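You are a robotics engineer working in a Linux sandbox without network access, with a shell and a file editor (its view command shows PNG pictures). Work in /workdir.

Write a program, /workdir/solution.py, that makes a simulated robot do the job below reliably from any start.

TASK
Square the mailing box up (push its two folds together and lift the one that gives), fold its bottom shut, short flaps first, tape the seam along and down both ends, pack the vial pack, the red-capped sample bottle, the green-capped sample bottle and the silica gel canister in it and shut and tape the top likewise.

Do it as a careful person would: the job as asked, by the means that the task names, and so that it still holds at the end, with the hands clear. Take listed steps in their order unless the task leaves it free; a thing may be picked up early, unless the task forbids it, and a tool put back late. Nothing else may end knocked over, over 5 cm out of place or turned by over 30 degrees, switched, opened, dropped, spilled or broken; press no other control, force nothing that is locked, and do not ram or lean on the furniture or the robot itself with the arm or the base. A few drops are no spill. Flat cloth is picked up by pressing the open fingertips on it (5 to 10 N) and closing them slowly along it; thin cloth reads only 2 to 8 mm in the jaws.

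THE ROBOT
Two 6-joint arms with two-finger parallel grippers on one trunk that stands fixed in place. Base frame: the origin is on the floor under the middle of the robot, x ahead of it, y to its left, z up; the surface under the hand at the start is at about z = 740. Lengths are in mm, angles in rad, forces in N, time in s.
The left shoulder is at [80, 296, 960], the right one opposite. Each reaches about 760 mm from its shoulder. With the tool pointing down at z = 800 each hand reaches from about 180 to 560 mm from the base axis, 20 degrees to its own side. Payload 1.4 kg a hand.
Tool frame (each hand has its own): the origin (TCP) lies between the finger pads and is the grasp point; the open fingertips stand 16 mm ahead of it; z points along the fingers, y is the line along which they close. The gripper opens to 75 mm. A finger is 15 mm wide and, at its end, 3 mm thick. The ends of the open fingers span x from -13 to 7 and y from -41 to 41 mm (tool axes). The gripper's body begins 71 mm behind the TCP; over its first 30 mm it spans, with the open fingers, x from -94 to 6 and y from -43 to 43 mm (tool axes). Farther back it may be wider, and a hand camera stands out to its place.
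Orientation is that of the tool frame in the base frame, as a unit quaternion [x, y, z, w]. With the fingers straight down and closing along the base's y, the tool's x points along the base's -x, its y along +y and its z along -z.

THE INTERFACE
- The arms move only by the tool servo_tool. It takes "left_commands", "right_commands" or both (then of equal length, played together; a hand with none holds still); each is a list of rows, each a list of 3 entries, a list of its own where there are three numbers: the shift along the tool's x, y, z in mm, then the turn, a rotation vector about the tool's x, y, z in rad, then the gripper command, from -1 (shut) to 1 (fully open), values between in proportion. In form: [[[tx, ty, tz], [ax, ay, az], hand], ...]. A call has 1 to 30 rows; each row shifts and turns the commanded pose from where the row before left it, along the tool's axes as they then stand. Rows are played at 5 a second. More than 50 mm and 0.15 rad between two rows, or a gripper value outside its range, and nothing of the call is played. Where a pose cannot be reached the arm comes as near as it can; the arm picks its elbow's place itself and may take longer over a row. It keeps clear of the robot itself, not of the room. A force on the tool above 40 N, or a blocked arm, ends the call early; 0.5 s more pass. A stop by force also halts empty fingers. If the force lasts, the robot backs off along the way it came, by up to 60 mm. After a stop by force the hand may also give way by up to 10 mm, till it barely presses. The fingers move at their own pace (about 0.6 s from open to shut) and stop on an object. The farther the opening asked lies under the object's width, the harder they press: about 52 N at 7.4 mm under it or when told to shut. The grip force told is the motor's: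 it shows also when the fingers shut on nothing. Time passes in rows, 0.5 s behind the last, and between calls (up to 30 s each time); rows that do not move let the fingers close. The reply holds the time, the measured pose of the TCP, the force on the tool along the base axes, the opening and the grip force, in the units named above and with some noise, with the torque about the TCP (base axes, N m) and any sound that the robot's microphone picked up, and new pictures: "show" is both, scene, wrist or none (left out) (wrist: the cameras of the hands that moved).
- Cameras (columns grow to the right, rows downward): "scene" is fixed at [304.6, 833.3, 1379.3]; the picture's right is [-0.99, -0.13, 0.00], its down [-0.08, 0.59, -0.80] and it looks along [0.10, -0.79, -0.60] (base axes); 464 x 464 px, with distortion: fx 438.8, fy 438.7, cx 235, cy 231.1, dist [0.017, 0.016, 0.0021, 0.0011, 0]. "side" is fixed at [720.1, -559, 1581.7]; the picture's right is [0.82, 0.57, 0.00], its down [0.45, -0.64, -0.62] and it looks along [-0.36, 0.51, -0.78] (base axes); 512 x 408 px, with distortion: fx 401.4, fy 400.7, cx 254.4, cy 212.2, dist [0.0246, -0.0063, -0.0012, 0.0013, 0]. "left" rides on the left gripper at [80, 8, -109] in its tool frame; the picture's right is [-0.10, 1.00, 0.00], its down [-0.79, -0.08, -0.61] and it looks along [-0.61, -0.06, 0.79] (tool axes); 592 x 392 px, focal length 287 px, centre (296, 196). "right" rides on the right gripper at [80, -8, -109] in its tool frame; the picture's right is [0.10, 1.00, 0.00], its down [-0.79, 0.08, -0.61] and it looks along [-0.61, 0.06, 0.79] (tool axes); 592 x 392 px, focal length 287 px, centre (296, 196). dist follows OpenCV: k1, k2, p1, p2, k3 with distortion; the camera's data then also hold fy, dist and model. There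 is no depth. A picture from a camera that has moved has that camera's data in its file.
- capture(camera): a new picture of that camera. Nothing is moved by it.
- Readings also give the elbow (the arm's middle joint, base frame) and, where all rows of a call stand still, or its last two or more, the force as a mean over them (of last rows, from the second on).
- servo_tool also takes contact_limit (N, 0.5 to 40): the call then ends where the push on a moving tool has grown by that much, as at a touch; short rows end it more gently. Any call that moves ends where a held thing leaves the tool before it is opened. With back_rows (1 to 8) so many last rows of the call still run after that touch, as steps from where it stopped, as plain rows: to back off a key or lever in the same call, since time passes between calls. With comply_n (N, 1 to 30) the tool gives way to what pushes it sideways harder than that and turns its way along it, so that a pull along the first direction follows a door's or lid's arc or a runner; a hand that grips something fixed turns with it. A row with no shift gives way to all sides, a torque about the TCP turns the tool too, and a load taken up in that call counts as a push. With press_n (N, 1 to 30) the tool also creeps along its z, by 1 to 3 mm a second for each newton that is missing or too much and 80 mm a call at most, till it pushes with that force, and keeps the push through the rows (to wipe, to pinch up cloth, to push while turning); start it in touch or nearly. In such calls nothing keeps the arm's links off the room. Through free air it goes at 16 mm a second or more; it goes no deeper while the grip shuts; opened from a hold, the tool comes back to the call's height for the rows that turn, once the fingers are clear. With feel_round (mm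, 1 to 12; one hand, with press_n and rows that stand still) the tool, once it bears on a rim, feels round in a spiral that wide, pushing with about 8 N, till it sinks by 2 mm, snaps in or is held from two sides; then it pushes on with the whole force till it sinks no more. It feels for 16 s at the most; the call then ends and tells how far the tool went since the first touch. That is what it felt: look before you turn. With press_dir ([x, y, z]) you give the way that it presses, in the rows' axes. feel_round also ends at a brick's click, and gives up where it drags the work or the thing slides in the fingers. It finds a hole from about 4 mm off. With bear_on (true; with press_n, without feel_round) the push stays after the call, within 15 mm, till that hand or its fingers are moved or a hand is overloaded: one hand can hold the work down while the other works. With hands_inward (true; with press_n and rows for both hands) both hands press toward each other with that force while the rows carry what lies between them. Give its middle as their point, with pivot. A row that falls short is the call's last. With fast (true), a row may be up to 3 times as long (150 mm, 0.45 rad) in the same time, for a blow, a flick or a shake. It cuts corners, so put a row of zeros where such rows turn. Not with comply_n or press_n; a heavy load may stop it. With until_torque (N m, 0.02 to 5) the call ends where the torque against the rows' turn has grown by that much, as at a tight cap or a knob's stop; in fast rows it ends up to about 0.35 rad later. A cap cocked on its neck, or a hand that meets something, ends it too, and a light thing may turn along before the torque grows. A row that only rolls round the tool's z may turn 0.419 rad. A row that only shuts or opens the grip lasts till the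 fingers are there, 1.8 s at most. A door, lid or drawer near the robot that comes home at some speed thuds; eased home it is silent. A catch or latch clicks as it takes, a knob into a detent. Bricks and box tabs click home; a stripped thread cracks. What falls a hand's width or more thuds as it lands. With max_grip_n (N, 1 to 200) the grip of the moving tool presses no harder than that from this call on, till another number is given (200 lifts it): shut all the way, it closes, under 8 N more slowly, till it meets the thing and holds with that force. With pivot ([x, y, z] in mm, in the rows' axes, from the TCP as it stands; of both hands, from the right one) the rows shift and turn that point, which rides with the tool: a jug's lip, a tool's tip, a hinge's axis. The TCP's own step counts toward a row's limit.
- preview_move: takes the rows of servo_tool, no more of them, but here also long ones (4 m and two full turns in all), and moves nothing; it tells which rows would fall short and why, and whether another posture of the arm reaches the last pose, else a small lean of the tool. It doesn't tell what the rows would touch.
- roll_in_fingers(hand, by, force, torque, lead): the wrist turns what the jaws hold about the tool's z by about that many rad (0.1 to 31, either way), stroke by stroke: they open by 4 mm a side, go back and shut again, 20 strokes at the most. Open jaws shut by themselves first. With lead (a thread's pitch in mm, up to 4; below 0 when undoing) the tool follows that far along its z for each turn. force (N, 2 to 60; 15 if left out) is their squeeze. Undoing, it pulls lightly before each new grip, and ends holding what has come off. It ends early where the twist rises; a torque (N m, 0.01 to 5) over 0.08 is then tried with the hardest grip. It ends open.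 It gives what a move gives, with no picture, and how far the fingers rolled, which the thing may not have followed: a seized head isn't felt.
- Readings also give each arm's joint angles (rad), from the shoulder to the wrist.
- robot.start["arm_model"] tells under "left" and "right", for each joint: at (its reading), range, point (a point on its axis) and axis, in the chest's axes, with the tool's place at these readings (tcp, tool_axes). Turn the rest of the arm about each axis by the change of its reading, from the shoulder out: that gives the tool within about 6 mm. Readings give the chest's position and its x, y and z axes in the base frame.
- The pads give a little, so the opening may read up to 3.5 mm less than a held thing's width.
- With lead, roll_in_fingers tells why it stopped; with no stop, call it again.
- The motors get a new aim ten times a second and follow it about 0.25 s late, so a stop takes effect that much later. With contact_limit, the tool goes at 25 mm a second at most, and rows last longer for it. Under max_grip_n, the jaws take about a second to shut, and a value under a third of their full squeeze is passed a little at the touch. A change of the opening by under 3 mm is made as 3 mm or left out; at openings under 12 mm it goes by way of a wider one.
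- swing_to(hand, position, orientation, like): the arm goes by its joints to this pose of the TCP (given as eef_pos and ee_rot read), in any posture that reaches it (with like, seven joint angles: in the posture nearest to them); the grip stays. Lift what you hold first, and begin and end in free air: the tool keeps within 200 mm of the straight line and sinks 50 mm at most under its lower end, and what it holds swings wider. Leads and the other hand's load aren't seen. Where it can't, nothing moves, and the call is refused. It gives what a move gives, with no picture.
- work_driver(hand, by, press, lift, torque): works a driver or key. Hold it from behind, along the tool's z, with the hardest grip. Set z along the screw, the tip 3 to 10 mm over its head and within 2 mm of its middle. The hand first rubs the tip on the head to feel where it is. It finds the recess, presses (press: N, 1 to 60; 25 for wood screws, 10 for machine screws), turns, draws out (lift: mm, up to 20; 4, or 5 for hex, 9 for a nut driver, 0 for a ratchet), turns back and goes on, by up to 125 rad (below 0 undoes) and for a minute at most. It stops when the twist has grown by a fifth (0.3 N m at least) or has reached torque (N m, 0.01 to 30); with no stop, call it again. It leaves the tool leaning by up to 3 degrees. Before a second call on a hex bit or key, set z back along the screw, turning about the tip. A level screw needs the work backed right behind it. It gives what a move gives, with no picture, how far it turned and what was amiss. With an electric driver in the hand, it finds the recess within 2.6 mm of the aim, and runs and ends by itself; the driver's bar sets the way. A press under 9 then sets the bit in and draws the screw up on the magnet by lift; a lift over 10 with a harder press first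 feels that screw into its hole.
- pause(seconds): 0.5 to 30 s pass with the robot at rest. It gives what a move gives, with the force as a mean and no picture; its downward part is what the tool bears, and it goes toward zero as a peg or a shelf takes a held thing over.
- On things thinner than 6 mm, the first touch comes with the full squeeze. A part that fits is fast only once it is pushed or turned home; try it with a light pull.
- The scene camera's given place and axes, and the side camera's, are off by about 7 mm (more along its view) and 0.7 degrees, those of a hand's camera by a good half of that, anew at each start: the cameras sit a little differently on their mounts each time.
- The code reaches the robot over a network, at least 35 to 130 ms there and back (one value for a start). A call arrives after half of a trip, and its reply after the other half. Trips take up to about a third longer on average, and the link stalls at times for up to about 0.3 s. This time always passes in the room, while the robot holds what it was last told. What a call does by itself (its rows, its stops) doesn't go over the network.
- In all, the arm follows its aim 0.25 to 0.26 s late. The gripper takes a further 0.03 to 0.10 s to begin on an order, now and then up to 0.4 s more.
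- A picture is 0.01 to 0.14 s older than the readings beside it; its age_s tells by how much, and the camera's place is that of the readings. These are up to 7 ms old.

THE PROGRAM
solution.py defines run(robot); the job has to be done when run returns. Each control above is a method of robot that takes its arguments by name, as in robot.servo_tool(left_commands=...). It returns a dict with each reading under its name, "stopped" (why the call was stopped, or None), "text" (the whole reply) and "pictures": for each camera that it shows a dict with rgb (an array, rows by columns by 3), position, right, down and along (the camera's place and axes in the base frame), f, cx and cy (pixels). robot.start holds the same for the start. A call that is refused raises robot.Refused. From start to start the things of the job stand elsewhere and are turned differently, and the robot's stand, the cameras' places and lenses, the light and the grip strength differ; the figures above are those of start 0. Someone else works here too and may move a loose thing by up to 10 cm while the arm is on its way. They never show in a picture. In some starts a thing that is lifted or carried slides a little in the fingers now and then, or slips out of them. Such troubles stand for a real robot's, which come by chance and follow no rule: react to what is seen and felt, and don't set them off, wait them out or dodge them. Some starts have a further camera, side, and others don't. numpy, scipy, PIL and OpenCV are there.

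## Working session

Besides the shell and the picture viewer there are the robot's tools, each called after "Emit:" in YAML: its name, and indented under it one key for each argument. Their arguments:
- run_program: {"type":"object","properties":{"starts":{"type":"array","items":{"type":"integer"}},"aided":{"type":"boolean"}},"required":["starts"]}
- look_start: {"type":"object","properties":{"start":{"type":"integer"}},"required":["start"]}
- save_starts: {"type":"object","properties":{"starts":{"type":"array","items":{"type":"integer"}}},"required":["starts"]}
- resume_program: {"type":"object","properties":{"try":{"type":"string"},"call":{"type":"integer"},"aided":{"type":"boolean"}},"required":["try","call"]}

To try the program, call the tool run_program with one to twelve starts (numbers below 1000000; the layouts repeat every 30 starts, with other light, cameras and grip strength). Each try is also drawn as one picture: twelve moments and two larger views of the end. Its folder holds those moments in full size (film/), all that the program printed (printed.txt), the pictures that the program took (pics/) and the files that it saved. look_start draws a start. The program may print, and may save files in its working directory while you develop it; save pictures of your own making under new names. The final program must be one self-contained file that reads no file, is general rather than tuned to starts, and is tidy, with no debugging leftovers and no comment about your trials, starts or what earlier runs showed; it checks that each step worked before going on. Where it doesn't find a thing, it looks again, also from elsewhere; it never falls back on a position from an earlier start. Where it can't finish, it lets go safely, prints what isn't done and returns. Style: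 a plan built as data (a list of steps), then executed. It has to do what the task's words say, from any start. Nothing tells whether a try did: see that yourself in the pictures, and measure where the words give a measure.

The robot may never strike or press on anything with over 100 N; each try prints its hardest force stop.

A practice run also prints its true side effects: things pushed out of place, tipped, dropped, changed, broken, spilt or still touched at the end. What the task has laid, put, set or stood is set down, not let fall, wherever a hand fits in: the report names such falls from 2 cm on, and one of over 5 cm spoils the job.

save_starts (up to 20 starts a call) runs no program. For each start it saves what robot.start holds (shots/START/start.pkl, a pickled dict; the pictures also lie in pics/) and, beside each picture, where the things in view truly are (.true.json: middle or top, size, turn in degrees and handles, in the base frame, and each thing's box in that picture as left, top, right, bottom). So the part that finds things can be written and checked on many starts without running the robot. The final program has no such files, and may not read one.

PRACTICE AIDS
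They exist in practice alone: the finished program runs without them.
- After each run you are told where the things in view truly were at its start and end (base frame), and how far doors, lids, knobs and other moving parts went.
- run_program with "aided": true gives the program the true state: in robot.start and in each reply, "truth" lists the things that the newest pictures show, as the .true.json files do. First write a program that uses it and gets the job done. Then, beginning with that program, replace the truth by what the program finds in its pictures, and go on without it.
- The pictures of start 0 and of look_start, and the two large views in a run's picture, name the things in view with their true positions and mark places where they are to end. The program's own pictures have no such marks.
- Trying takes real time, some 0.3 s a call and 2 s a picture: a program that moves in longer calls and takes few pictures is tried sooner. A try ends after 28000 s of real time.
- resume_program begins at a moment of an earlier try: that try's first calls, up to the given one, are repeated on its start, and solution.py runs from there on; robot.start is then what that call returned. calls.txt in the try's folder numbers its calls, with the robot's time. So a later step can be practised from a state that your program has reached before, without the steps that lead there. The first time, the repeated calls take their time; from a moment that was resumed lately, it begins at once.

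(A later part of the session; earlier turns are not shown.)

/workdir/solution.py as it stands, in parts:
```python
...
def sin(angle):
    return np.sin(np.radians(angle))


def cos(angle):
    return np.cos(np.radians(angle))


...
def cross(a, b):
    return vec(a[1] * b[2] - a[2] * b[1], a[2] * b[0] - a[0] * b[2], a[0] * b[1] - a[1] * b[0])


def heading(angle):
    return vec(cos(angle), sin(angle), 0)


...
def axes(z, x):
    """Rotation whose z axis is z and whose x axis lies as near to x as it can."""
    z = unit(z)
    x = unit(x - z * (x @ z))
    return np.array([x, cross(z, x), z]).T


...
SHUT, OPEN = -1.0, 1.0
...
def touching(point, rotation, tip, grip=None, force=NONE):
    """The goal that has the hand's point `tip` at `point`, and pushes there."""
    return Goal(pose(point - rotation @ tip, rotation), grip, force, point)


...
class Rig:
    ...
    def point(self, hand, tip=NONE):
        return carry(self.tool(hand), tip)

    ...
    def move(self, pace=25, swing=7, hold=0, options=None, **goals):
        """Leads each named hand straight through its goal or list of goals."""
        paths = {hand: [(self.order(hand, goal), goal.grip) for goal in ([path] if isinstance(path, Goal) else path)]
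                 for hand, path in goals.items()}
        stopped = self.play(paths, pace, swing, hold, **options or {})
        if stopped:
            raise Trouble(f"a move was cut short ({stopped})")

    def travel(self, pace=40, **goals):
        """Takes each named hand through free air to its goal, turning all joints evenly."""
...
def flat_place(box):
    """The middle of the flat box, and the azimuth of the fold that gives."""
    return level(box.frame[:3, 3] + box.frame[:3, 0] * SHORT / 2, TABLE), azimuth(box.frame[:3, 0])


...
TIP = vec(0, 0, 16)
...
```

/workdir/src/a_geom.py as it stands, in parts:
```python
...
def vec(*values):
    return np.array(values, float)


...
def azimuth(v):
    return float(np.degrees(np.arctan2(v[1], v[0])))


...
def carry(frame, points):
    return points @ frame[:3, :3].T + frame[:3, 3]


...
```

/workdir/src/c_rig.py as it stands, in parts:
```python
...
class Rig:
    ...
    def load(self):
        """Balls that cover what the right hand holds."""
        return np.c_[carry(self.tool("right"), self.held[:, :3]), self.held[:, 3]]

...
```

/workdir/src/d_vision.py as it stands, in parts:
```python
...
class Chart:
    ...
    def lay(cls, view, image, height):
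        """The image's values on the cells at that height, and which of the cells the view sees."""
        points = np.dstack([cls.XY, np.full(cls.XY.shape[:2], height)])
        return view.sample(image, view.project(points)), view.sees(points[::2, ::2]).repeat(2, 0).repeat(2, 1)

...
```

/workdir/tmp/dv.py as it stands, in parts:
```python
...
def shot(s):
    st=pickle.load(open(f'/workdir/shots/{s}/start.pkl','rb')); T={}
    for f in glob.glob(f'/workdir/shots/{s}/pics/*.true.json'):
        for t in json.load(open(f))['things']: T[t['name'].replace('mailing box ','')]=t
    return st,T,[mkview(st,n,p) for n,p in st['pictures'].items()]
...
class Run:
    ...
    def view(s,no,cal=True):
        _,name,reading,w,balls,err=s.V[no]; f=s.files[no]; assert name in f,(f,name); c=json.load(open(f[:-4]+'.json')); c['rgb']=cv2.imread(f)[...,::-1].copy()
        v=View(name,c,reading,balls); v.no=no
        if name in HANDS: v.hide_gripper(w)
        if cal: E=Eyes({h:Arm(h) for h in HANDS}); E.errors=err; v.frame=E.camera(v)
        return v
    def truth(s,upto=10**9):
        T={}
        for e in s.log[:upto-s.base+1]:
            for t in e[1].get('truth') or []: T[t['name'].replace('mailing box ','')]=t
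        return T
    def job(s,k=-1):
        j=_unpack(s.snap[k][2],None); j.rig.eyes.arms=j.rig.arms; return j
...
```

Emit:
run_program:
  starts: [0,3,13,22]
  aided: true

```text
start 0: the program ran to its end; ended at 249 s after 118 calls; force stops 0; side effects: none; picture: runs/068_start0/film.png
truly, at the start (base frame, mm): mailing box middle [427.0, 32.0, 742.0], turned -87.0 degrees; vial pack middle [358.0, 258.0, 759.0], turned -87.0 degrees; mailing box inside top [383.0, 30.0, 828.0], turned -87.0 degrees; red-capped sample bottle middle [301.0, -331.0, 775.0], turned -74.0 degrees; green-capped sample bottle middle [554.0, 244.0, 775.0], turned 61.0 degrees; silica gel canister middle [598.0, 375.0, 761.0], turned -93.0 degrees; mailing box back bottom flap middle [341.0, -142.0, 752.0], turned to 0.0 degrees (shut 90.0, open 0.0); mailing box right bottom flap middle [347.0, -177.0, 745.0], turned to -0.0 degrees (shut 90.0, open 0.0); mailing box back wall middle [435.0, -138.0, 752.0], turned to 178.0 degrees (shut 90.0, open 0.0); mailing box right wall middle [437.0, -173.0, 745.0], turned to 2.0 degrees (shut 90.0, open 0.0); mailing box front bottom flap middle [333.0, 28.0, 742.0], turned to 0.0 degrees (shut 90.0, open 0.0); mailing box left bottom flap middle [336.0, 63.0, 749.0], turned to 0.0 degrees (shut 90.0, open 0.0); mailing box left wall middle [426.0, 67.0, 749.0], turned to 2.0 degrees (shut 90.0, open 0.0); mailing box back top flap middle [529.0, -133.0, 752.0], turned to 0.0 degrees (shut 90.0, open 0.0); mailing box right top flap middle [527.0, -169.0, 745.0], turned to -0.0 degrees (shut 90.0, open 0.0); mailing box front top flap middle [521.0, 36.0, 742.0], turned to 0.0 degrees (shut 90.0, open 0.0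)
truly, at the end (base frame, mm): mailing box middle [426.0, 241.0, 742.0], turned -88.0 degrees; vial pack middle [395.0, 420.0, 759.0], turned 2.0 degrees; mailing box inside top [381.0, 239.0, 829.0], turned -88.0 degrees; red-capped sample bottle middle [343.0, -583.0, 775.0], turned -112.0 degrees; green-capped sample bottle middle [354.0, 470.0, 775.0], turned -161.0 degrees; silica gel canister middle [503.0, 420.0, 761.0], turned -97.0 degrees; mailing box left bottom flap middle [335.0, 273.0, 748.0], turned to 0.2 degrees (shut 90.0, open 0.0); mailing box front bottom flap middle [332.0, 238.0, 742.0], turned to 0.0 degrees (shut 90.0, open 0.0); mailing box left wall middle [425.0, 276.0, 749.0], turned to 2.0 degrees (shut 90.0, open 0.0); mailing box back bottom flap middle [337.0, 68.0, 751.0], turned to 0.5 degrees (shut 90.0, open 0.0); mailing box back wall middle [430.0, 71.0, 752.0], turned to 178.0 degrees (shut 90.0, open 0.0); mailing box right bottom flap middle [341.0, 33.0, 745.0], turned to -0.1 degrees (shut 90.0, open 0.0); mailing box left top flap middle [514.0, 278.0, 748.0], turned to 0.2 degrees (shut 90.0, open 0.0); mailing box front top flap middle [519.0, 243.0, 742.0], turned to 0.2 degrees (shut 90.0, open 0.0); mailing box right wall middle [431.0, 35.0, 745.0], turned to 2.0 degrees (shut 90.0, open 0.0); mailing box back top flap middle [524.0, 73.0, 751.0], turned to 0.4 degrees (shut 90.0, open 0.0)
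truly, parts that move: mailing box back bottom flap turns from 90 (shut) to 0 (open) degrees: 0 at the start, 0 to 0.5 on the way, 0.5 at the end; mailing box right bottom flap turns from 90 (shut) to 0 (open) degrees: -0 at the start, -0.1 to -0 on the way, -0.1 at the end; mailing box back wall turns from 90 (shut) to 0 (open) degrees: 178 at the start, 177.9 to 178 on the way, 178 at the end; mailing box right wall turns from 90 (shut) to 0 (open) degrees: 2 at the start, 2 to 2.1 on the way, 2 at the end; mailing box front bottom flap turns from 90 (shut) to 0 (open) degrees: 0 at the start, 0 to 0 on the way, 0 at the end; mailing box left bottom flap turns from 90 (shut) to 0 (open) degrees: 0 at the start, 0 to 0.2 on the way, 0.2 at the end; mailing box left wall turns from 90 (shut) to 0 (open) degrees: 2 at the start, 2 to 2.1 on the way, 2 at the end; mailing box back top flap turns from 90 (shut) to 0 (open) degrees: 0 at the start, 0 to 0.4 on the way, 0.4 at the end
[29 t35] find the box and the t box [430.  31. 828.] az-87 sh2 fl[0. 0. 0. 0.] err[-3.  1.  0.] 0.5 
[45 t80] make room: vial pack box [430.  31. 828.] az-87 sh2 fl[0. 0. 0. 0.] err[-3.  1.  0.] 0.5 
[60 t106] make room: red-capped  box [430.  31. 828.] az-87 sh2 fl[0. 0. 0. 0.] err[-3.  1.  0.] 0.5 
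[75 t136] make room: green-cappe box [430.  31. 828.] az-87 sh2 fl[0. 0. 0. 0.] err[-3.  1.  0.] 0.5 
[90 t163] make room: silica gel  box [430.  31. 828.] az-87 sh2 fl[0. 0. 0. 0.] err[-3.  1.  0.] 0.5 
[93 t166] slide the flat box int box [430.  31. 828.] az-87 sh2 fl[0. 0. 0. 0.] err[-3.  1.  0.] 0.4 
[100 t181] 26 [  12. -190.   29.] [-11. 199.   7.] box [430.  31. 828.] az-87 sh2 fl[0. 0. 0. 0.] err[-2.  2.  8.] 0.3 
square the box up: the box is not where it should be
real 462 s 28 pics

start 3: the program ran to its end; ended at 267 s after 125 calls; force stops 0; side effects: none; picture: runs/068_start3/film.png
truly, at the start (base frame, mm): mailing box middle [347.0, 38.0, 742.0], turned -87.0 degrees; vial pack middle [280.0, 279.0, 759.0], turned 114.0 degrees; mailing box inside top [302.0, 35.0, 828.0], turned -87.0 degrees; red-capped sample bottle middle [366.0, -313.0, 775.0], turned -150.0 degrees; green-capped sample bottle middle [546.0, -62.0, 775.0], turned -119.0 degrees; silica gel canister middle [607.0, 71.0, 761.0], turned 92.0 degrees; mailing box back bottom flap middle [261.0, -137.0, 752.0], turned to 0.0 degrees (shut 90.0, open 0.0); mailing box back wall middle [355.0, -132.0, 752.0], turned to 178.0 degrees (shut 90.0, open 0.0); mailing box front bottom flap middle [253.0, 33.0, 742.0], turned to 0.0 degrees (shut 90.0, open 0.0); mailing box left bottom flap middle [255.0, 68.0, 749.0], turned to 0.0 degrees (shut 90.0, open 0.0); mailing box left wall middle [345.0, 73.0, 749.0], turned to 2.0 degrees (shut 90.0, open 0.0); mailing box back top flap middle [449.0, -128.0, 752.0], turned to 0.0 degrees (shut 90.0, open 0.0); mailing box right top flap middle [447.0, -163.0, 745.0], turned to -0.0 degrees (shut 90.0, open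 0.0); mailing box left top flap middle [435.0, 77.0, 749.0], turned to 0.0 degrees (shut 90.0, open 0.0); mailing box front top flap middle [441.0, 42.0, 742.0], turned to 0.0 degrees (shut 90.0, open 0.0)
truly, at the end (base frame, mm): mailing box middle [427.0, 239.0, 742.0], turned -90.0 degrees; vial pack middle [403.0, 430.0, 759.0], turned -179.0 degrees; mailing box inside top [383.0, 238.0, 829.0], turned -90.0 degrees; red-capped sample bottle middle [351.0, -369.0, 775.0], turned -162.0 degrees; green-capped sample bottle middle [239.0, -415.0, 775.0], turned 122.0 degrees; silica gel canister middle [375.0, 474.0, 761.0], turned 130.0 degrees; mailing box left bottom flap middle [337.0, 273.0, 748.0], turned to 0.2 degrees (shut 90.0, open 0.0); mailing box front bottom flap middle [333.0, 238.0, 742.0], turned to -0.0 degrees (shut 90.0, open 0.0); mailing box left wall middle [427.0, 274.0, 749.0], turned to 2.0 degrees (shut 90.0, open 0.0); mailing box back bottom flap middle [334.0, 68.0, 751.0], turned to 0.4 degrees (shut 90.0, open 0.0); mailing box back wall middle [428.0, 69.0, 752.0], turned to 178.0 degrees (shut 90.0, open 0.0); mailing box right bottom flap middle [338.0, 33.0, 745.0], turned to -0.0 degrees (shut 90.0, open 0.0); mailing box left top flap middle [517.0, 274.0, 748.0], turned to 0.2 degrees (shut 90.0, open 0.0); mailing box front top flap middle [521.0, 239.0, 742.0], turned to 0.0 degrees (shut 90.0, open 0.0); mailing box right wall middle [428.0, 33.0, 745.0], turned to 2.0 degrees (shut 90.0, open 0.0); mailing box back top flap middle [522.0, 69.0, 751.0], turned to 0.4 degrees (shut 90.0, open 0.0)
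truly, parts that move: mailing box back bottom flap turns from 90 (shut) to 0 (open) degrees: 0 at the start, 0 to 0.4 on the way, 0.4 at the end; mailing box back wall turns from 90 (shut) to 0 (open) degrees: 178 at the start, 178 to 178 on the way, 178 at the end; mailing box front bottom flap turns from 90 (shut) to 0 (open) degrees: 0 at the start, 0 to 0 on the way, -0 at the end; mailing box left bottom flap turns from 90 (shut) to 0 (open) degrees: 0 at the start, 0 to 0.2 on the way, 0.2 at the end; mailing box left wall turns from 90 (shut) to 0 (open) degrees: 2 at the start, 2 to 2.1 on the way, 2 at the end; mailing box back top flap turns from 90 (shut) to 0 (open) degrees: 0 at the start, 0 to 0.4 on the way, 0.4 at the end; mailing box right top flap turns from 90 (shut) to 0 (open) degrees: -0 at the start, -0 to -0 on the way, -0 at the end; mailing box left top flap turns from 90 (shut) to 0 (open) degrees: 0 at the start, 0 to 0.2 on the way, 0.2 at the end
[29 t36] find the box and the t box [348.  38. 828.] az-87 sh2 fl[0. 0. 0. 0.] err[-1. -0.  0.] 0.3 
[44 t76] make room: vial pack box [348.  38. 828.] az-87 sh2 fl[0. 0. 0. 0.] err[-1. -0.  0.] 0.3 
[58 t101] make room: red-capped  box [348.  38. 828.] az-87 sh2 fl[0. 0. 0. 0.] err[-1. -0.  0.] 0.3 
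[74 t133] make room: green-cappe box [348.  38. 828.] az-87 sh2 fl[0. 0. 0. 0.] err[-1. -0.  0.] 0.3 
[88 t161] make room: silica gel  box [348.  38. 828.] az-87 sh2 fl[0. 0. 0. 0.] err[-1. -0.  0.] 0.3 
[100 t183] slide the flat box int box [426.  39. 828.] az-90 sh2 fl[0. 0. 0. 0.] err[-2. -0.  0.] 0.6 
[107 t199] 26 [   1. -191.   29.] [ -8. 198.   6.] box [426.  39. 828.] az-90 sh2 fl[0. 0. 0. 0.] err[-1.  2.  8.] 0.2 
square the box up: the box is not where it should be
real 496 s 30 pics

start 13: the program ran to its end; ended at 291 s after 141 calls; force stops 0; side effects: none; picture: runs/068_start13/film.png
truly, at the start (base frame, mm): mailing box middle [441.0, 11.0, 742.0], turned -3.0 degrees; vial pack middle [380.0, 309.0, 759.0], turned -81.0 degrees; mailing box inside top [438.0, -34.0, 828.0], turned -3.0 degrees; red-capped sample bottle middle [495.0, -197.0, 775.0], turned 66.0 degrees; green-capped sample bottle middle [311.0, 257.0, 775.0], turned -93.0 degrees; silica gel canister middle [421.0, 194.0, 761.0], turned 66.0 degrees; mailing box left top flap middle [411.0, 103.0, 749.0], turned to 0.0 degrees (shut 90.0, open 0.0); mailing box left bottom flap middle [401.0, -77.0, 749.0], turned to 0.0 degrees (shut 90.0, open 0.0); mailing box left wall middle [406.0, 13.0, 749.0], turned to 2.0 degrees (shut 90.0, open 0.0); mailing box front top flap middle [447.0, 104.0, 742.0], turned to 0.0 degrees (shut 90.0, open 0.0); mailing box front bottom flap middle [436.0, -83.0, 742.0], turned to 0.0 degrees (shut 90.0, open 0.0); mailing box back top flap middle [616.0, 94.0, 752.0], turned to 0.0 degrees (shut 90.0, open 0.0); mailing box back bottom flap middle [605.0, -93.0, 752.0], turned to 0.0 degrees (shut 90.0, open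 0.0); mailing box back wall middle [611.0, 1.0, 752.0], turned to 178.0 degrees (shut 90.0, open 0.0); mailing box right top flap middle [651.0, 88.0, 745.0], turned to -0.0 degrees (shut 90.0, open 0.0); mailing box right bottom flap middle [640.0, -91.0, 745.0], turned to -0.0 degrees (shut 90.0, open 0.0)
truly, at the end (base frame, mm): mailing box middle [377.0, 297.0, 766.0], turned -79.0 degrees; vial pack middle [332.0, 451.0, 759.0], turned -79.0 degrees; mailing box inside top [321.0, 283.0, 844.0], turned -79.0 degrees; red-capped sample bottle middle [351.0, -349.0, 775.0], turned 73.0 degrees; green-capped sample bottle middle [368.0, 491.0, 775.0], turned -74.0 degrees; silica gel canister middle [508.0, 300.0, 761.0], turned 70.0 degrees; mailing box left wall middle [369.0, 331.0, 774.0], turned to 2.0 degrees (shut 90.0, open 0.0); mailing box left bottom flap middle [282.0, 314.0, 760.0], turned to -0.7 degrees (shut 90.0, open 0.0); mailing box front bottom flap middle [286.0, 279.0, 752.0], turned to 1.1 degrees (shut 90.0, open 0.0); mailing box back wall middle [409.0, 129.0, 770.0], turned to 178.0 degrees (shut 90.0, open 0.0); mailing box back bottom flap middle [318.0, 112.0, 755.0], turned to -0.6 degrees (shut 90.0, open 0.0); mailing box left top flap middle [456.0, 347.0, 789.0], turned to -0.5 degrees (shut 90.0, open 0.0); mailing box front top flap middle [468.0, 314.0, 782.0], turned to 0.8 degrees (shut 90.0, open 0.0); mailing box right wall middle [417.0, 95.0, 762.0], turned to 2.0 degrees (shut 90.0, open 0.0); mailing box back top flap middle [500.0, 147.0, 785.0], turned to 0.4 degrees (shut 90.0, open 0.0); mailing box right bottom flap middle [329.0, 79.0, 748.0], turned to 0.9 degrees (shut 90.0, open 0.0)
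truly, parts that move: mailing box left top flap turns from 90 (shut) to 0 (open) degrees: 0 at the start, -0.5 to 0.4 on the way, -0.5 at the end; mailing box left bottom flap turns from 90 (shut) to 0 (open) degrees: 0 at the start, -0.9 to 0.4 on the way, -0.7 at the end; mailing box left wall turns from 90 (shut) to 0 (open) degrees: 2 at the start, 2 to 2.4 on the way, 2 at the end; mailing box front top flap turns from 90 (shut) to 0 (open) degrees: 0 at the start, 0 to 0.8 on the way, 0.8 at the end; mailing box front bottom flap turns from 90 (shut) to 0 (open) degrees: 0 at the start, 0 to 1.3 on the way, 1.1 at the end; mailing box back top flap turns from 90 (shut) to 0 (open) degrees: 0 at the start, 0 to 0.4 on the way, 0.4 at the end; mailing box back bottom flap turns from 90 (shut) to 0 (open) degrees: 0 at the start, -0.6 to 0.4 on the way, -0.6 at the end; mailing box back wall turns from 90 (shut) to 0 (open) degrees: 178 at the start, 177.7 to 178 on the way, 178 at the end
[29 t33] find the box and the t box [440.  15. 828.] az-3 sh2 fl[0. 0. 0. 0.] err[ 1. -4.  0.] 0.2 
[29 t33] make room: vial pack box [440.  15. 828.] az-3 sh2 fl[0. 0. 0. 0.] err[ 1. -4.  0.] 0.2 
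[43 t74] make room: red-capped  box [440.  15. 828.] az-3 sh2 fl[0. 0. 0. 0.] err[ 1. -4.  0.] 0.2 
[59 t101] make room: green-cappe box [440.  15. 828.] az-3 sh2 fl[0. 0. 0. 0.] err[ 1. -4.  0.] 0.2 
[75 t128] make room: silica gel  box [440.  15. 828.] az-3 sh2 fl[0. 0. 0. 0.] err[ 1. -4.  0.] 0.2 
[116 t208] slide the flat box int box [430.  37. 828.] az-86 sh2 fl[0. 0. 0. 0.] err[ 1. -4.  0.] -0.1 
[123 t223] 26 [  15. -190.   27.] [-20. 198.   5.] box [430.  37. 828.] az-86 sh2 fl[0. 0. 0. 0.] err[ 2. -3.  8.] -0.1 
square the box up: the box is not where it should be
real 535 s 35 pics

start 22: the program ran to its end; ended at 210 s after 95 calls; force stops 0; side effects: none; picture: runs/068_start22/film.png
truly, at the start (base frame, mm): mailing box middle [458.0, 144.0, 742.0], turned -86.0 degrees; vial pack middle [572.0, 382.0, 759.0], turned 10.0 degrees; mailing box inside top [414.0, 141.0, 828.0], turned -86.0 degrees; red-capped sample bottle middle [357.0, -192.0, 775.0], turned 11.0 degrees; green-capped sample bottle middle [359.0, 326.0, 775.0], turned -171.0 degrees; silica gel canister middle [475.0, 359.0, 761.0], turned -99.0 degrees; mailing box back bottom flap middle [376.0, -32.0, 752.0], turned to 0.0 degrees (shut 90.0, open 0.0); mailing box right bottom flap middle [383.0, -67.0, 745.0], turned to -0.0 degrees (shut 90.0, open 0.0); mailing box front bottom flap middle [364.0, 137.0, 742.0], turned to 0.0 degrees (shut 90.0, open 0.0); mailing box left bottom flap middle [366.0, 173.0, 749.0], turned to 0.0 degrees (shut 90.0, open 0.0); mailing box back wall middle [470.0, -25.0, 752.0], turned to 178.0 degrees (shut 90.0, open 0.0); mailing box right wall middle [472.0, -61.0, 745.0], turned to 2.0 degrees (shut 90.0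, open 0.0); mailing box left wall middle [456.0, 179.0, 749.0], turned to 2.0 degrees (shut 90.0, open 0.0); mailing box back top flap middle [563.0, -19.0, 752.0], turned to 0.0 degrees (shut 90.0, open 0.0); mailing box right top flap middle [562.0, -54.0, 745.0], turned to -0.0 degrees (shut 90.0, open 0.0); mailing box front top flap middle [552.0, 150.0, 742.0], turned to 0.0 degrees (shut 90.0, open 0.0)
truly, at the end (base frame, mm): mailing box middle [445.0, 300.0, 742.0], turned -92.0 degrees; vial pack middle [370.0, 481.0, 759.0], turned -1.0 degrees; mailing box inside top [401.0, 301.0, 829.0], turned -92.0 degrees; red-capped sample bottle middle [333.0, -503.0, 775.0], turned -46.0 degrees; green-capped sample bottle middle [357.0, 440.0, 775.0], turned -170.0 degrees; silica gel canister middle [477.0, 440.0, 761.0], turned -100.0 degrees; mailing box back bottom flap middle [345.0, 133.0, 751.0], turned to 0.1 degrees (shut 90.0, open 0.0); mailing box front bottom flap middle [352.0, 303.0, 742.0], turned to 0.2 degrees (shut 90.0, open 0.0); mailing box left bottom flap middle [357.0, 338.0, 749.0], turned to -0.2 degrees (shut 90.0, open 0.0); mailing box right bottom flap middle [348.0, 98.0, 745.0], turned to 0.3 degrees (shut 90.0, open 0.0); mailing box back wall middle [439.0, 130.0, 752.0], turned to 178.0 degrees (shut 90.0, open 0.0); mailing box left wall middle [447.0, 335.0, 749.0], turned to 2.0 degrees (shut 90.0, open 0.0); mailing box right wall middle [438.0, 95.0, 745.0], turned to 2.0 degrees (shut 90.0, open 0.0); mailing box back top flap middle [533.0, 126.0, 751.0], turned to 0.5 degrees (shut 90.0, open 0.0); mailing box left top flap middle [537.0, 331.0, 748.0], turned to 0.6 degrees (shut 90.0, open 0.0); mailing box front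 top flap middle [539.0, 296.0, 742.0], turned to -0.2 degrees (shut 90.0, open 0.0)
truly, parts that move: mailing box back bottom flap turns from 90 (shut) to 0 (open) degrees: 0 at the start, 0 to 0.3 on the way, 0.1 at the end; mailing box right bottom flap turns from 90 (shut) to 0 (open) degrees: -0 at the start, -0.1 to 0.3 on the way, 0.3 at the end; mailing box front bottom flap turns from 90 (shut) to 0 (open) degrees: 0 at the start, 0 to 0.4 on the way, 0.2 at the end; mailing box left bottom flap turns from 90 (shut) to 0 (open) degrees: 0 at the start, -0.3 to 0 on the way, -0.2 at the end; mailing box back wall turns from 90 (shut) to 0 (open) degrees: 178 at the start, 176.6 to 178 on the way, 178 at the end; mailing box right wall turns from 90 (shut) to 0 (open) degrees: 2 at the start, 2 to 3.4 on the way, 2 at the end; mailing box left wall turns from 90 (shut) to 0 (open) degrees: 2 at the start, 2 to 3.4 on the way, 2 at the end; mailing box back top flap turns from 90 (shut) to 0 (open) degrees: 0 at the start, 0 to 0.5 on the way, 0.5 at the end
[29 t36] find the box and the t box [459. 145. 828.] az-86 sh2 fl[0. 0. 0. 0.] err[-1. -1.  0.] -0.2 
[42 t77] make room: vial pack box [459. 145. 828.] az-86 sh2 fl[0. 0. 0. 0.] err[-1. -1.  0.] -0.2 
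[59 t106] make room: red-capped  box [459. 145. 828.] az-86 sh2 fl[0. 0. 0. 0.] err[-1. -1.  0.] -0.2 
[59 t106] make room: green-cappe box [459. 145. 828.] az-86 sh2 fl[0. 0. 0. 0.] err[-1. -1.  0.] -0.2 
[59 t106] make room: silica gel  box [459. 145. 828.] az-86 sh2 fl[0. 0. 0. 0.] err[-1. -1.  0.] -0.2 
[70 t126] slide the flat box int box [434.  43. 828.] az-91 sh2 fl[0. 0. 0. 0.] err[-0. -1.  0.] -0.2 
[77 t142] 26 [  -0. -190.   29.] [  0. 198.   3.] box [434.  43. 828.] az-91 sh2 fl[0. 0. 0. 0.] err[ 1. -0.  7.] 0.2 
square the box up: the box is not where it should be
real 415 s 28 pics
```

```bash
nproc; uptime
```

```text
2
 15:52:00 up  6:59,  0 users,  load average: 0.76, 0.77, 0.49
```

```bash
cd /workdir && grep -l "F26\|F20" runs/*/printed.txt; for f in $(grep -l "F26" runs/*/printed.txt | tail -3); do echo $f; grep -v "^ *TXT" $f | head -8 | cut -c1-200; done; python3 - <<'E'
import pickle,numpy as np
for s in (0,22):
    L=pickle.load(open(f'/workdir/runs/068_start{s}/log.pkl','rb')); n=L['snap'][-1][0] if L['snap'][-1][1] and 'square' in L['snap'][-1][1] else L['snap'][-2][0]
    for i in range(n+1,n+11):
        r=L['log'][i][1]; print(i,r['left_eef_pos'],r['left_contact_force'],r['right_eef_pos'],r['right_contact_force'],r['right_width'])
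E
```

```text
runs/007_start0/printed.txt
runs/011_start0/printed.txt
runs/011_start0/printed.txt
F20 L [420. 157. 758.] [-1. 20.  5.] R [ 433. -211.  792.] [ -2. -20.  -0.] bw=178 [425.0, 32.0, 750.0] -88.0 4
F26 L [420. 154. 759.] [-2. 25.  4.] R [ 431. -208.  798.] [  1. -23.   2.] bw=167 lw=13 [425.0, 30.0, 742.0] -88.0 0
ph20 F16 L [420. 156. 758.] [ 0. 14.  4.] R [ 433. -206.  821.] [  0. -14.   1.] bw=159 lw=21 [426.0, 30.0, 742.0] -88.0 0
ph30 F10 L [421. 157. 757.] [2. 9. 2.] R [ 433. -200.  840.] [-0. -8.  0.] bw=152 lw=28 [426.0, 30.0, 742.0] -88.0 0
ph45 F7 L [421. 158. 756.] [-1.  5.  4.] R [ 433. -165.  878.] [-0. -6.  2.] lw=48 bw=132 [426.0, 29.0, 742.0] -88.0 0
ph60 F5 L [421. 159. 756.] [-1.  3.  4.] R [ 432. -127.  900.] [ 1. -4.  2.] rw=63 lw=63 bw=117 [427.0, 29.0, 742.0] -88.0 0
ph75 F4 L [421. 159. 756.] [5. 3. 2.] R [ 431. -103.  910.] [-3. -3. -0.] lw=76 rw=76 bw=104 [427.0, 28.0, 743.0] -88.0 0
cr L [421. 159. 756.] [2. 4. 4.] R [431. -78. 911.] [ 0. -4.  8.] lw=89 rw=89 bw=91 [427.0, 28.0, 743.0] -88.0 1
94 [422.2, 182.9, 889.1] [-7.6, -0.6, -0.4] [438.9, -244.9, 896.4] [-4.0, -0.3, -0.6] 75.0
95 [424.1, 183.0, 799.7] [1.1, 0.2, 2.1] [443.4, -243.9, 808.6] [1.4, -0.4, 1.4] 75.0
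96 [424.1, 181.7, 756.7] [-1.1, 1.0, 1.7] [443.4, -242.1, 765.3] [0.5, 0.0, 3.2] 75.0
97 [422.3, 160.2, 761.2] [-0.1, 12.7, 3.7] [440.6, -214.5, 767.9] [1.5, -12.6, 1.8] 75.0
98 [421.9, 158.2, 762.3] [2.9, 19.2, 2.9] [440.2, -211.7, 768.2] [-0.4, -20.1, 0.3] 75.1
99 [421.3, 156.5, 762.9] [-0.7, 26.4, 4.0] [440.2, -209.4, 768.7] [1.4, -25.2, 0.6] 75.1
100 [421.4, 156.5, 762.9] [-1.3, 26.4, 3.6] [441.7, -208.7, 796.9] [0.2, -24.7, 0.1] 75.1
101 [422.5, 159.6, 762.0] [-0.8, 14.7, 2.3] [442.3, -209.2, 819.9] [-0.5, -15.1, 0.6] 75.0
102 [422.6, 161.1, 761.1] [-2.3, 8.6, 4.7] [441.9, -206.8, 842.0] [2.6, -10.4, 1.2] 75.0
103 [422.8, 162.4, 761.1] [3.6, 7.2, 4.1] [441.6, -200.1, 870.8] [-1.1, -12.6, 1.2] 75.0
71 [432.7, 190.8, 886.6] [-7.3, -0.3, -0.6] [426.8, -238.0, 893.8] [-1.4, 0.5, 0.0] 74.9
72 [438.0, 191.3, 800.0] [3.6, -0.4, -0.5] [429.5, -235.3, 803.1] [0.7, -0.2, 0.9] 74.9
73 [436.1, 190.4, 755.3] [0.1, 1.1, 1.8] [429.0, -235.6, 762.9] [0.7, 0.3, 2.6] 74.9
74 [433.3, 168.8, 757.6] [-1.2, 11.4, 2.9] [428.1, -208.2, 764.7] [-1.4, -12.9, 1.2] 74.9
75 [433.4, 166.2, 758.4] [-0.3, 19.4, 3.3] [428.7, -205.4, 765.0] [1.9, -18.9, 0.9] 75.2
76 [433.1, 164.5, 759.0] [2.2, 25.4, 2.5] [428.6, -203.4, 765.1] [-2.7, -25.5, 2.1] 75.2
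77 [433.2, 164.5, 758.8] [-0.3, 24.5, 1.5] [431.4, -202.9, 791.5] [-0.7, -24.2, -0.9] 75.2
78 [433.8, 167.8, 757.7] [1.6, 15.7, 2.4] [431.9, -203.1, 815.0] [-1.6, -15.8, 1.3] 74.9
79 [434.3, 169.3, 757.2] [4.6, 11.3, 2.8] [431.9, -200.2, 839.1] [-4.7, -12.7, 0.8] 74.9
80 [434.3, 174.0, 756.3] [-0.7, 8.2, 2.9] [431.9, -191.1, 863.4] [-1.7, -11.7, 1.5] 74.9
```

```bash
cd /workdir && cat > tmp/x.py <<'E'
def x1(job):
    rig=job.rig; centre,angle=flat_place(job.box); along=heading(angle)
    def leaning(lean): return axes(along*sin(lean)-Z*cos(lean),cross(along,Z))
    def wall(): return round(180-TR['back wall']['now'],1) if TR['back wall']['at']>=TR['left wall']['at'] else TR['left wall']['now']
    rig.view('scene')
    def trial(tag,ll,down,R,tip,g,z0=0):
        stop=lambda F,off=0,up=0,dn=down:touching(centre-(208+off)*along+up*Z,leaning(ll),TIP,SHUT,F*along-dn*Z)
        push=lambda F,off=0,up=0,dn=0:touching(centre+(205+off)*along+(up+z0)*Z,R,tip,g,-F*along-dn*Z)
        rig.travel(left=stop(0,12,50,0),right=push(0,20,50))
        rig.move(pace=10,left=[stop(0,12,0,0),stop(0,10,0,3)],right=[push(0,20,0),push(0,10,0,1)])
        o=tag
        for F in (10,20): rig.move(pace=12,left=stop(F),right=push(F,0,0,1))
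        for F in (20,26,32):
            rig.move(pace=8,hold=2,left=stop(F),right=push(F,0,17)); o+=f" | {F}: {wall()} zl{rig.point('left',TIP)[2]-740:.0f} zr{rig.point('right',tip)[2]-740:.0f} F{rig.reply['right_contact_force'][1]:.0f}"
            if wall()>6: break
        rig.move(pace=12,left=[stop(20),stop(8),stop(0,10,0,0),stop(0,12,40,0)],right=[push(20,0,0),push(8),push(0,10),push(0,20,40)]); print(o,'rest',wall(),TR['mailing box']['centre'])
    trial('A',30,9,leaning(-12),TIP-37.5*Y,OPEN)
    trial('B',30,9,leaning(4),TIP-3*Y,SHUT)
    trial('C',40,9,leaning(-12),TIP-37.5*Y,OPEN)
    trial('D',30,9,leaning(-35),TIP,SHUT,6)
    trial('E',15,9,leaning(4),TIP-3*Y,SHUT)
E
sed -i 's/^for.*//;' /dev/null; cat > bd <<'E'
#!/usr/bin/env python3
"""bd [final] [run=N[:start] from=namepart|end[#k]] [as=step] [upto=namepart] [x=file only=fn]"""
import sys,glob,pickle,base64,py_compile
A=dict(a.split('=',1) if '=' in a else (a,1) for a in sys.argv[1:])
s=''.join(open(f).read() for f in sorted(glob.glob('/workdir/src/?_*.py')))
if 'final' not in A:
    s+=open('/workdir/src/dev.py').read()
    if 'x' in A: s+=open(A['x']).read()
    if 'only' in A: s+=f"\nONLY={A['only']!r}\n"
    if 'upto' in A: s+=f"\nUPTO={A['upto']!r}\n"
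    if 'run' in A:
        r,*st=A['run'].split(':'); d=glob.glob(f"/workdir/runs/{int(r):03d}_"+(f"start{st[0]}" if st else "*"))[0]; L=pickle.load(open(d+'/log.pkl','rb')); f,*k=A['from'].split('#')
        n,name,st,tr=L['snap'][-1] if f=='end' else [x for x in L['snap'] if x[1] and f in x[1]][int(k[0]) if k else 0]
        name=A.get('as',name)
        print('resume',d.split('/')[-1],n,name,'|',open(d+'/calls.txt').read().split('\n')[n-1][:80])
        s+=f"\nRESUME={base64.b64encode(pickle.dumps((name,st,tr)))!r}\nBASE={n}\n"
open('/workdir/solution.py','w').write(s); py_compile.compile('/workdir/solution.py',doraise=True)
E
sed -i "s|^def rundir(r):.*|def rundir(r):\n    r,*s=str(r).split(':'); return glob.glob(f'/workdir/runs/{int(r):03d}_'+(f'start{s[0]}' if s else '*'))[0]|" tmp/dv.py
./bd run=68:22 from=square x=tmp/x.py only=x1
```

```text
resume 068_start22 70 square the box up | 70 127.0 s capturesed: couldn't edit /dev/null: not a regular file
```

Emit:
resume_program:
  try: "068_start22"
  call: 70
  aided: true

```text
start 22: the program ran to its end; ended at 198 s after 33 calls; force stops 0; side effects: none; picture: runs/069_start22/film.png
truly, at the start (base frame, mm): mailing box middle [458.0, 144.0, 742.0], turned -86.0 degrees; vial pack middle [572.0, 382.0, 759.0], turned 10.0 degrees; mailing box inside top [414.0, 141.0, 828.0], turned -86.0 degrees; red-capped sample bottle middle [357.0, -192.0, 775.0], turned 11.0 degrees; green-capped sample bottle middle [359.0, 326.0, 775.0], turned -171.0 degrees; silica gel canister middle [475.0, 359.0, 761.0], turned -99.0 degrees; mailing box back bottom flap middle [376.0, -32.0, 752.0], turned to 0.0 degrees (shut 90.0, open 0.0); mailing box right bottom flap middle [383.0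, -67.0, 745.0], turned to -0.0 degrees (shut 90.0, open 0.0); mailing box front bottom flap middle [364.0, 137.0, 742.0], turned to 0.0 degrees (shut 90.0, open 0.0); mailing box left bottom flap middle [366.0, 173.0, 749.0], turned to 0.0 degrees (shut 90.0, open 0.0); mailing box back wall middle [470.0, -25.0, 752.0], turned to 178.0 degrees (shut 90.0, open 0.0); mailing box right wall middle [472.0, -61.0, 745.0], turned to 2.0 degrees (shut 90.0, open 0.0); mailing box left wall middle [456.0, 179.0, 749.0], turned to 2.0 degrees (shut 90.0, open 0.0); mailing box back top flap middle [563.0, -19.0, 752.0], turned to 0.0 degrees (shut 90.0, open 0.0); mailing box right top flap middle [562.0, -54.0, 745.0], turned to -0.0 degrees (shut 90.0, open 0.0); mailing box front top flap middle [552.0, 150.0, 742.0], turned to 0.0 degrees (shut 90.0, open 0.0)
truly, at the end (base frame, mm): mailing box middle [435.0, 54.0, 742.0], turned -91.0 degrees; vial pack middle [368.0, 444.0, 759.0], turned 25.0 degrees; mailing box inside top [390.0, 54.0, 828.0], turned -91.0 degrees; red-capped sample bottle middle [333.0, -503.0, 775.0], turned -46.0 degrees; green-capped sample bottle middle [359.0, 326.0, 775.0], turned -171.0 degrees; silica gel canister middle [475.0, 359.0, 761.0], turned -99.0 degrees; mailing box left wall middle [436.0, 89.0, 749.0], turned to 2.0 degrees (shut 90.0, open 0.0); mailing box right wall middle [432.0, -152.0, 745.0], turned to 2.0 degrees (shut 90.0, open 0.0); mailing box left bottom flap middle [346.0, 90.0, 749.0], turned to 0.0 degrees (shut 90.0, open 0.0); mailing box left top flap middle [525.0, 87.0, 749.0], turned to -0.0 degrees (shut 90.0, open 0.0); mailing box right bottom flap middle [342.0, -150.0, 745.0], turned to 0.0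 degrees (shut 90.0, open 0.0); mailing box back wall middle [432.0, -116.0, 752.0], turned to 178.0 degrees (shut 90.0, open 0.0); mailing box front bottom flap middle [341.0, 55.0, 742.0], turned to 0.0 degrees (shut 90.0, open 0.0); blue tape gun middle [518.0, -379.0, 769.0], turned -3.0 degrees; mailing box front top flap middle [529.0, 52.0, 742.0], turned to 0.1 degrees (shut 90.0, open 0.0); mailing box back bottom flap middle [339.0, -115.0, 752.0], turned to 0.0 degrees (shut 90.0, open 0.0)
truly, parts that move: mailing box back bottom flap turns from 90 (shut) to 0 (open) degrees: 0 at the start, 0 to 0 on the way, 0 at the end; mailing box right bottom flap turns from 90 (shut) to 0 (open) degrees: -0 at the start, -0 to 0.1 on the way, 0 at the end; mailing box front bottom flap turns from 90 (shut) to 0 (open) degrees: 0 at the start, 0 to 0.1 on the way, 0 at the end; mailing box left bottom flap turns from 90 (shut) to 0 (open) degrees: 0 at the start, 0 to 0 on the way, 0 at the end; mailing box back wall turns from 90 (shut) to 0 (open) degrees: 178 at the start, 172.1 to 178 on the way, 178 at the end; mailing box right wall turns from 90 (shut) to 0 (open) degrees: 2 at the start, 2 to 2 on the way, 2 at the end; mailing box left wall turns from 90 (shut) to 0 (open) degrees: 2 at the start, 2 to 7.9 on the way, 2 at the end; mailing box back top flap turns from 90 (shut) to 0 (open) degrees: 0 at the start, 0 to 0 on the way, -0 at the end
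A | 20: 2.0 zl-0 zr16 F-16 | 26: 2.0 zl0 zr18 F-23 | 32: 7.9 zl1 zr20 F-28 rest 2.0 [435.0, 51.0, 742.0]
B | 20: 6.7 zl-0 zr15 F-18 rest 2.0 [435.0, 55.0, 742.0]
C | 20: 6.8 zl0 zr17 F-16 rest 2.0 [435.0, 53.0, 742.0]
D | 20: 7.4 zl0 zr29 F-16 rest 2.0 [435.0, 54.0, 742.0]
E | 20: 6.2 zl-1 zr14 F-19 rest 2.0 [435.0, 54.0, 742.0]
real 88 s 1 pics
```

```bash
cd /workdir && ls runs/042_start0/pics | grep -v json | grep right; ls runs/050_start0/pics | grep -v json | tail -5; ./pic 42 right 2 1 - -3: ; python3 - <<'E'
exec(open('/workdir/tmp/dv.py').read())
LAY=pickle.load(open('tmp/lay.pkl','rb'))
for s in range(30):
    st,T,V=shot(s); g=T.get('blue tape gun'); c=T.get('packing leaflet')
    print(s,(g['centre'][:2],g['yaw']) if g else None, end=' | ')
E
```

```text
272_side.png
282_side.png
283_scene.png
288_side.png
289_scene.png
0
0 None | 1 None | 2 None | 3 None | 4 None | 5 None | 6 None | 7 None | 8 None | 9 None | 10 None | 11 None | 12 None | 13 None | 14 None | 15 None | 16 None | 17 None | 18 None | 19 None | 20 None | 21 ([497.0, -418.0], -1.0) | 22 None | 23 ([424.0, -406.0], 2.0) | 24 None | 25 None | 26 None | 27 None | 28 None | 29 None | Traceback (most recent call last):
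  File "/workdir/mont.py", line 15, in <module>
    w=max(i.width for i in ims);h=max(i.height for i in ims)
ValueError: max() iterable argument is empty
```

View /workdir/tmp/m.png

```text
The path /workdir/tmp/m.png does not exist. Please provide a valid path.
```

```bash
cd /workdir && for r in runs/0[2-5]*; do n=$(ls $r/pics | grep -c "right.png"); [ $n -gt 2 ] && echo $r $n; done; python3 - <<'E'
exec(open('/workdir/tmp/dv.py').read())
LAY=pickle.load(open('tmp/lay.pkl','rb'))
for s in range(30):
    g=LAY[s][1].get('tape gun'); print(s,None if g is None else (g[:2,3].round(),round(azimuth(g[:3,0]))), end=' | ')
for s in (0,3,13,22):
    j=Run(f'68:{s}').job(1); g=j.gun_home; print(s,carry(g,vec(-35,-7.5,0)).round(),round(azimuth(g[:3,0]),1), [ (t['centre'],t['yaw']) for n,t in Run(f'68:{s}').truth().items() if 'gun' in n or 'leaf' in n])
E
```

```text
runs/021_start0 4
runs/027_start0 4
runs/028_start0 4
runs/029_start0 4
runs/037_start0 8
runs/040_start0 3
runs/040_start15 3
runs/040_start5 3
runs/041_start0 4
0 None | 1 (array([ 531., -431.]), 16) | 2 (array([ 574., -453.]), 2) | 3 None | 4 None | 5 (array([ 471., -445.]), 2) | 6 (array([ 506., -347.]), 2) | 7 (array([ 513., -446.]), 1) | 8 (array([ 562., -385.]), 3) | 9 None | 10 (array([ 484., -483.]), 0) | 11 None | 12 (array([ 540., -449.]), 5) | 13 (array([ 575., -455.]), 16) | 14 (array([ 522., -534.]), 23) | 15 (array([ 516., -447.]), 2) | 16 (array([ 620., -372.]), -3) | 17 (array([ 510., -528.]), 9) | 18 (array([ 506., -370.]), -3) | 19 (array([ 542., -436.]), 25) | 20 (array([ 555., -390.]), 3) | 21 (array([ 544., -413.]), 0) | 22 (array([ 561., -374.]), -5) | 23 (array([ 465., -397.]), 4) | 24 (array([ 663., -240.]), 10) | 25 (array([ 523., -442.]), -20) | 26 (array([ 611., -499.]), 20) | 27 (array([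 515., -392.]), 2) | 28 None | 29 (array([ 512., -447.]), -9) | 0 [ 526. -385.  740.] -15.6 [([522.0, -384.0, 769.0], -16.0), ([841.0, -2.0, 873.0], -92.0)]
3 [ 362. -551.  740.] -13.7 [([715.0, -187.0, 873.0], -96.0), ([357.0, -553.0, 769.0], -13.0)]
13 [ 542. -467.  740.] 17.5 [([540.0, -474.0, 769.0], 17.0), ([845.0, -59.0, 873.0], -88.0)]
22 [ 521. -373.  740.] -2.9 [([516.0, -375.0, 769.0], -3.0), ([762.0, -66.0, 873.0], -83.0)]ls: cannot access 'runs/053_start0/pics': No such file or directory
```

```bash
cd /workdir && ./pic 41 right 3 0.75 - -3: 
```

```text
3
```

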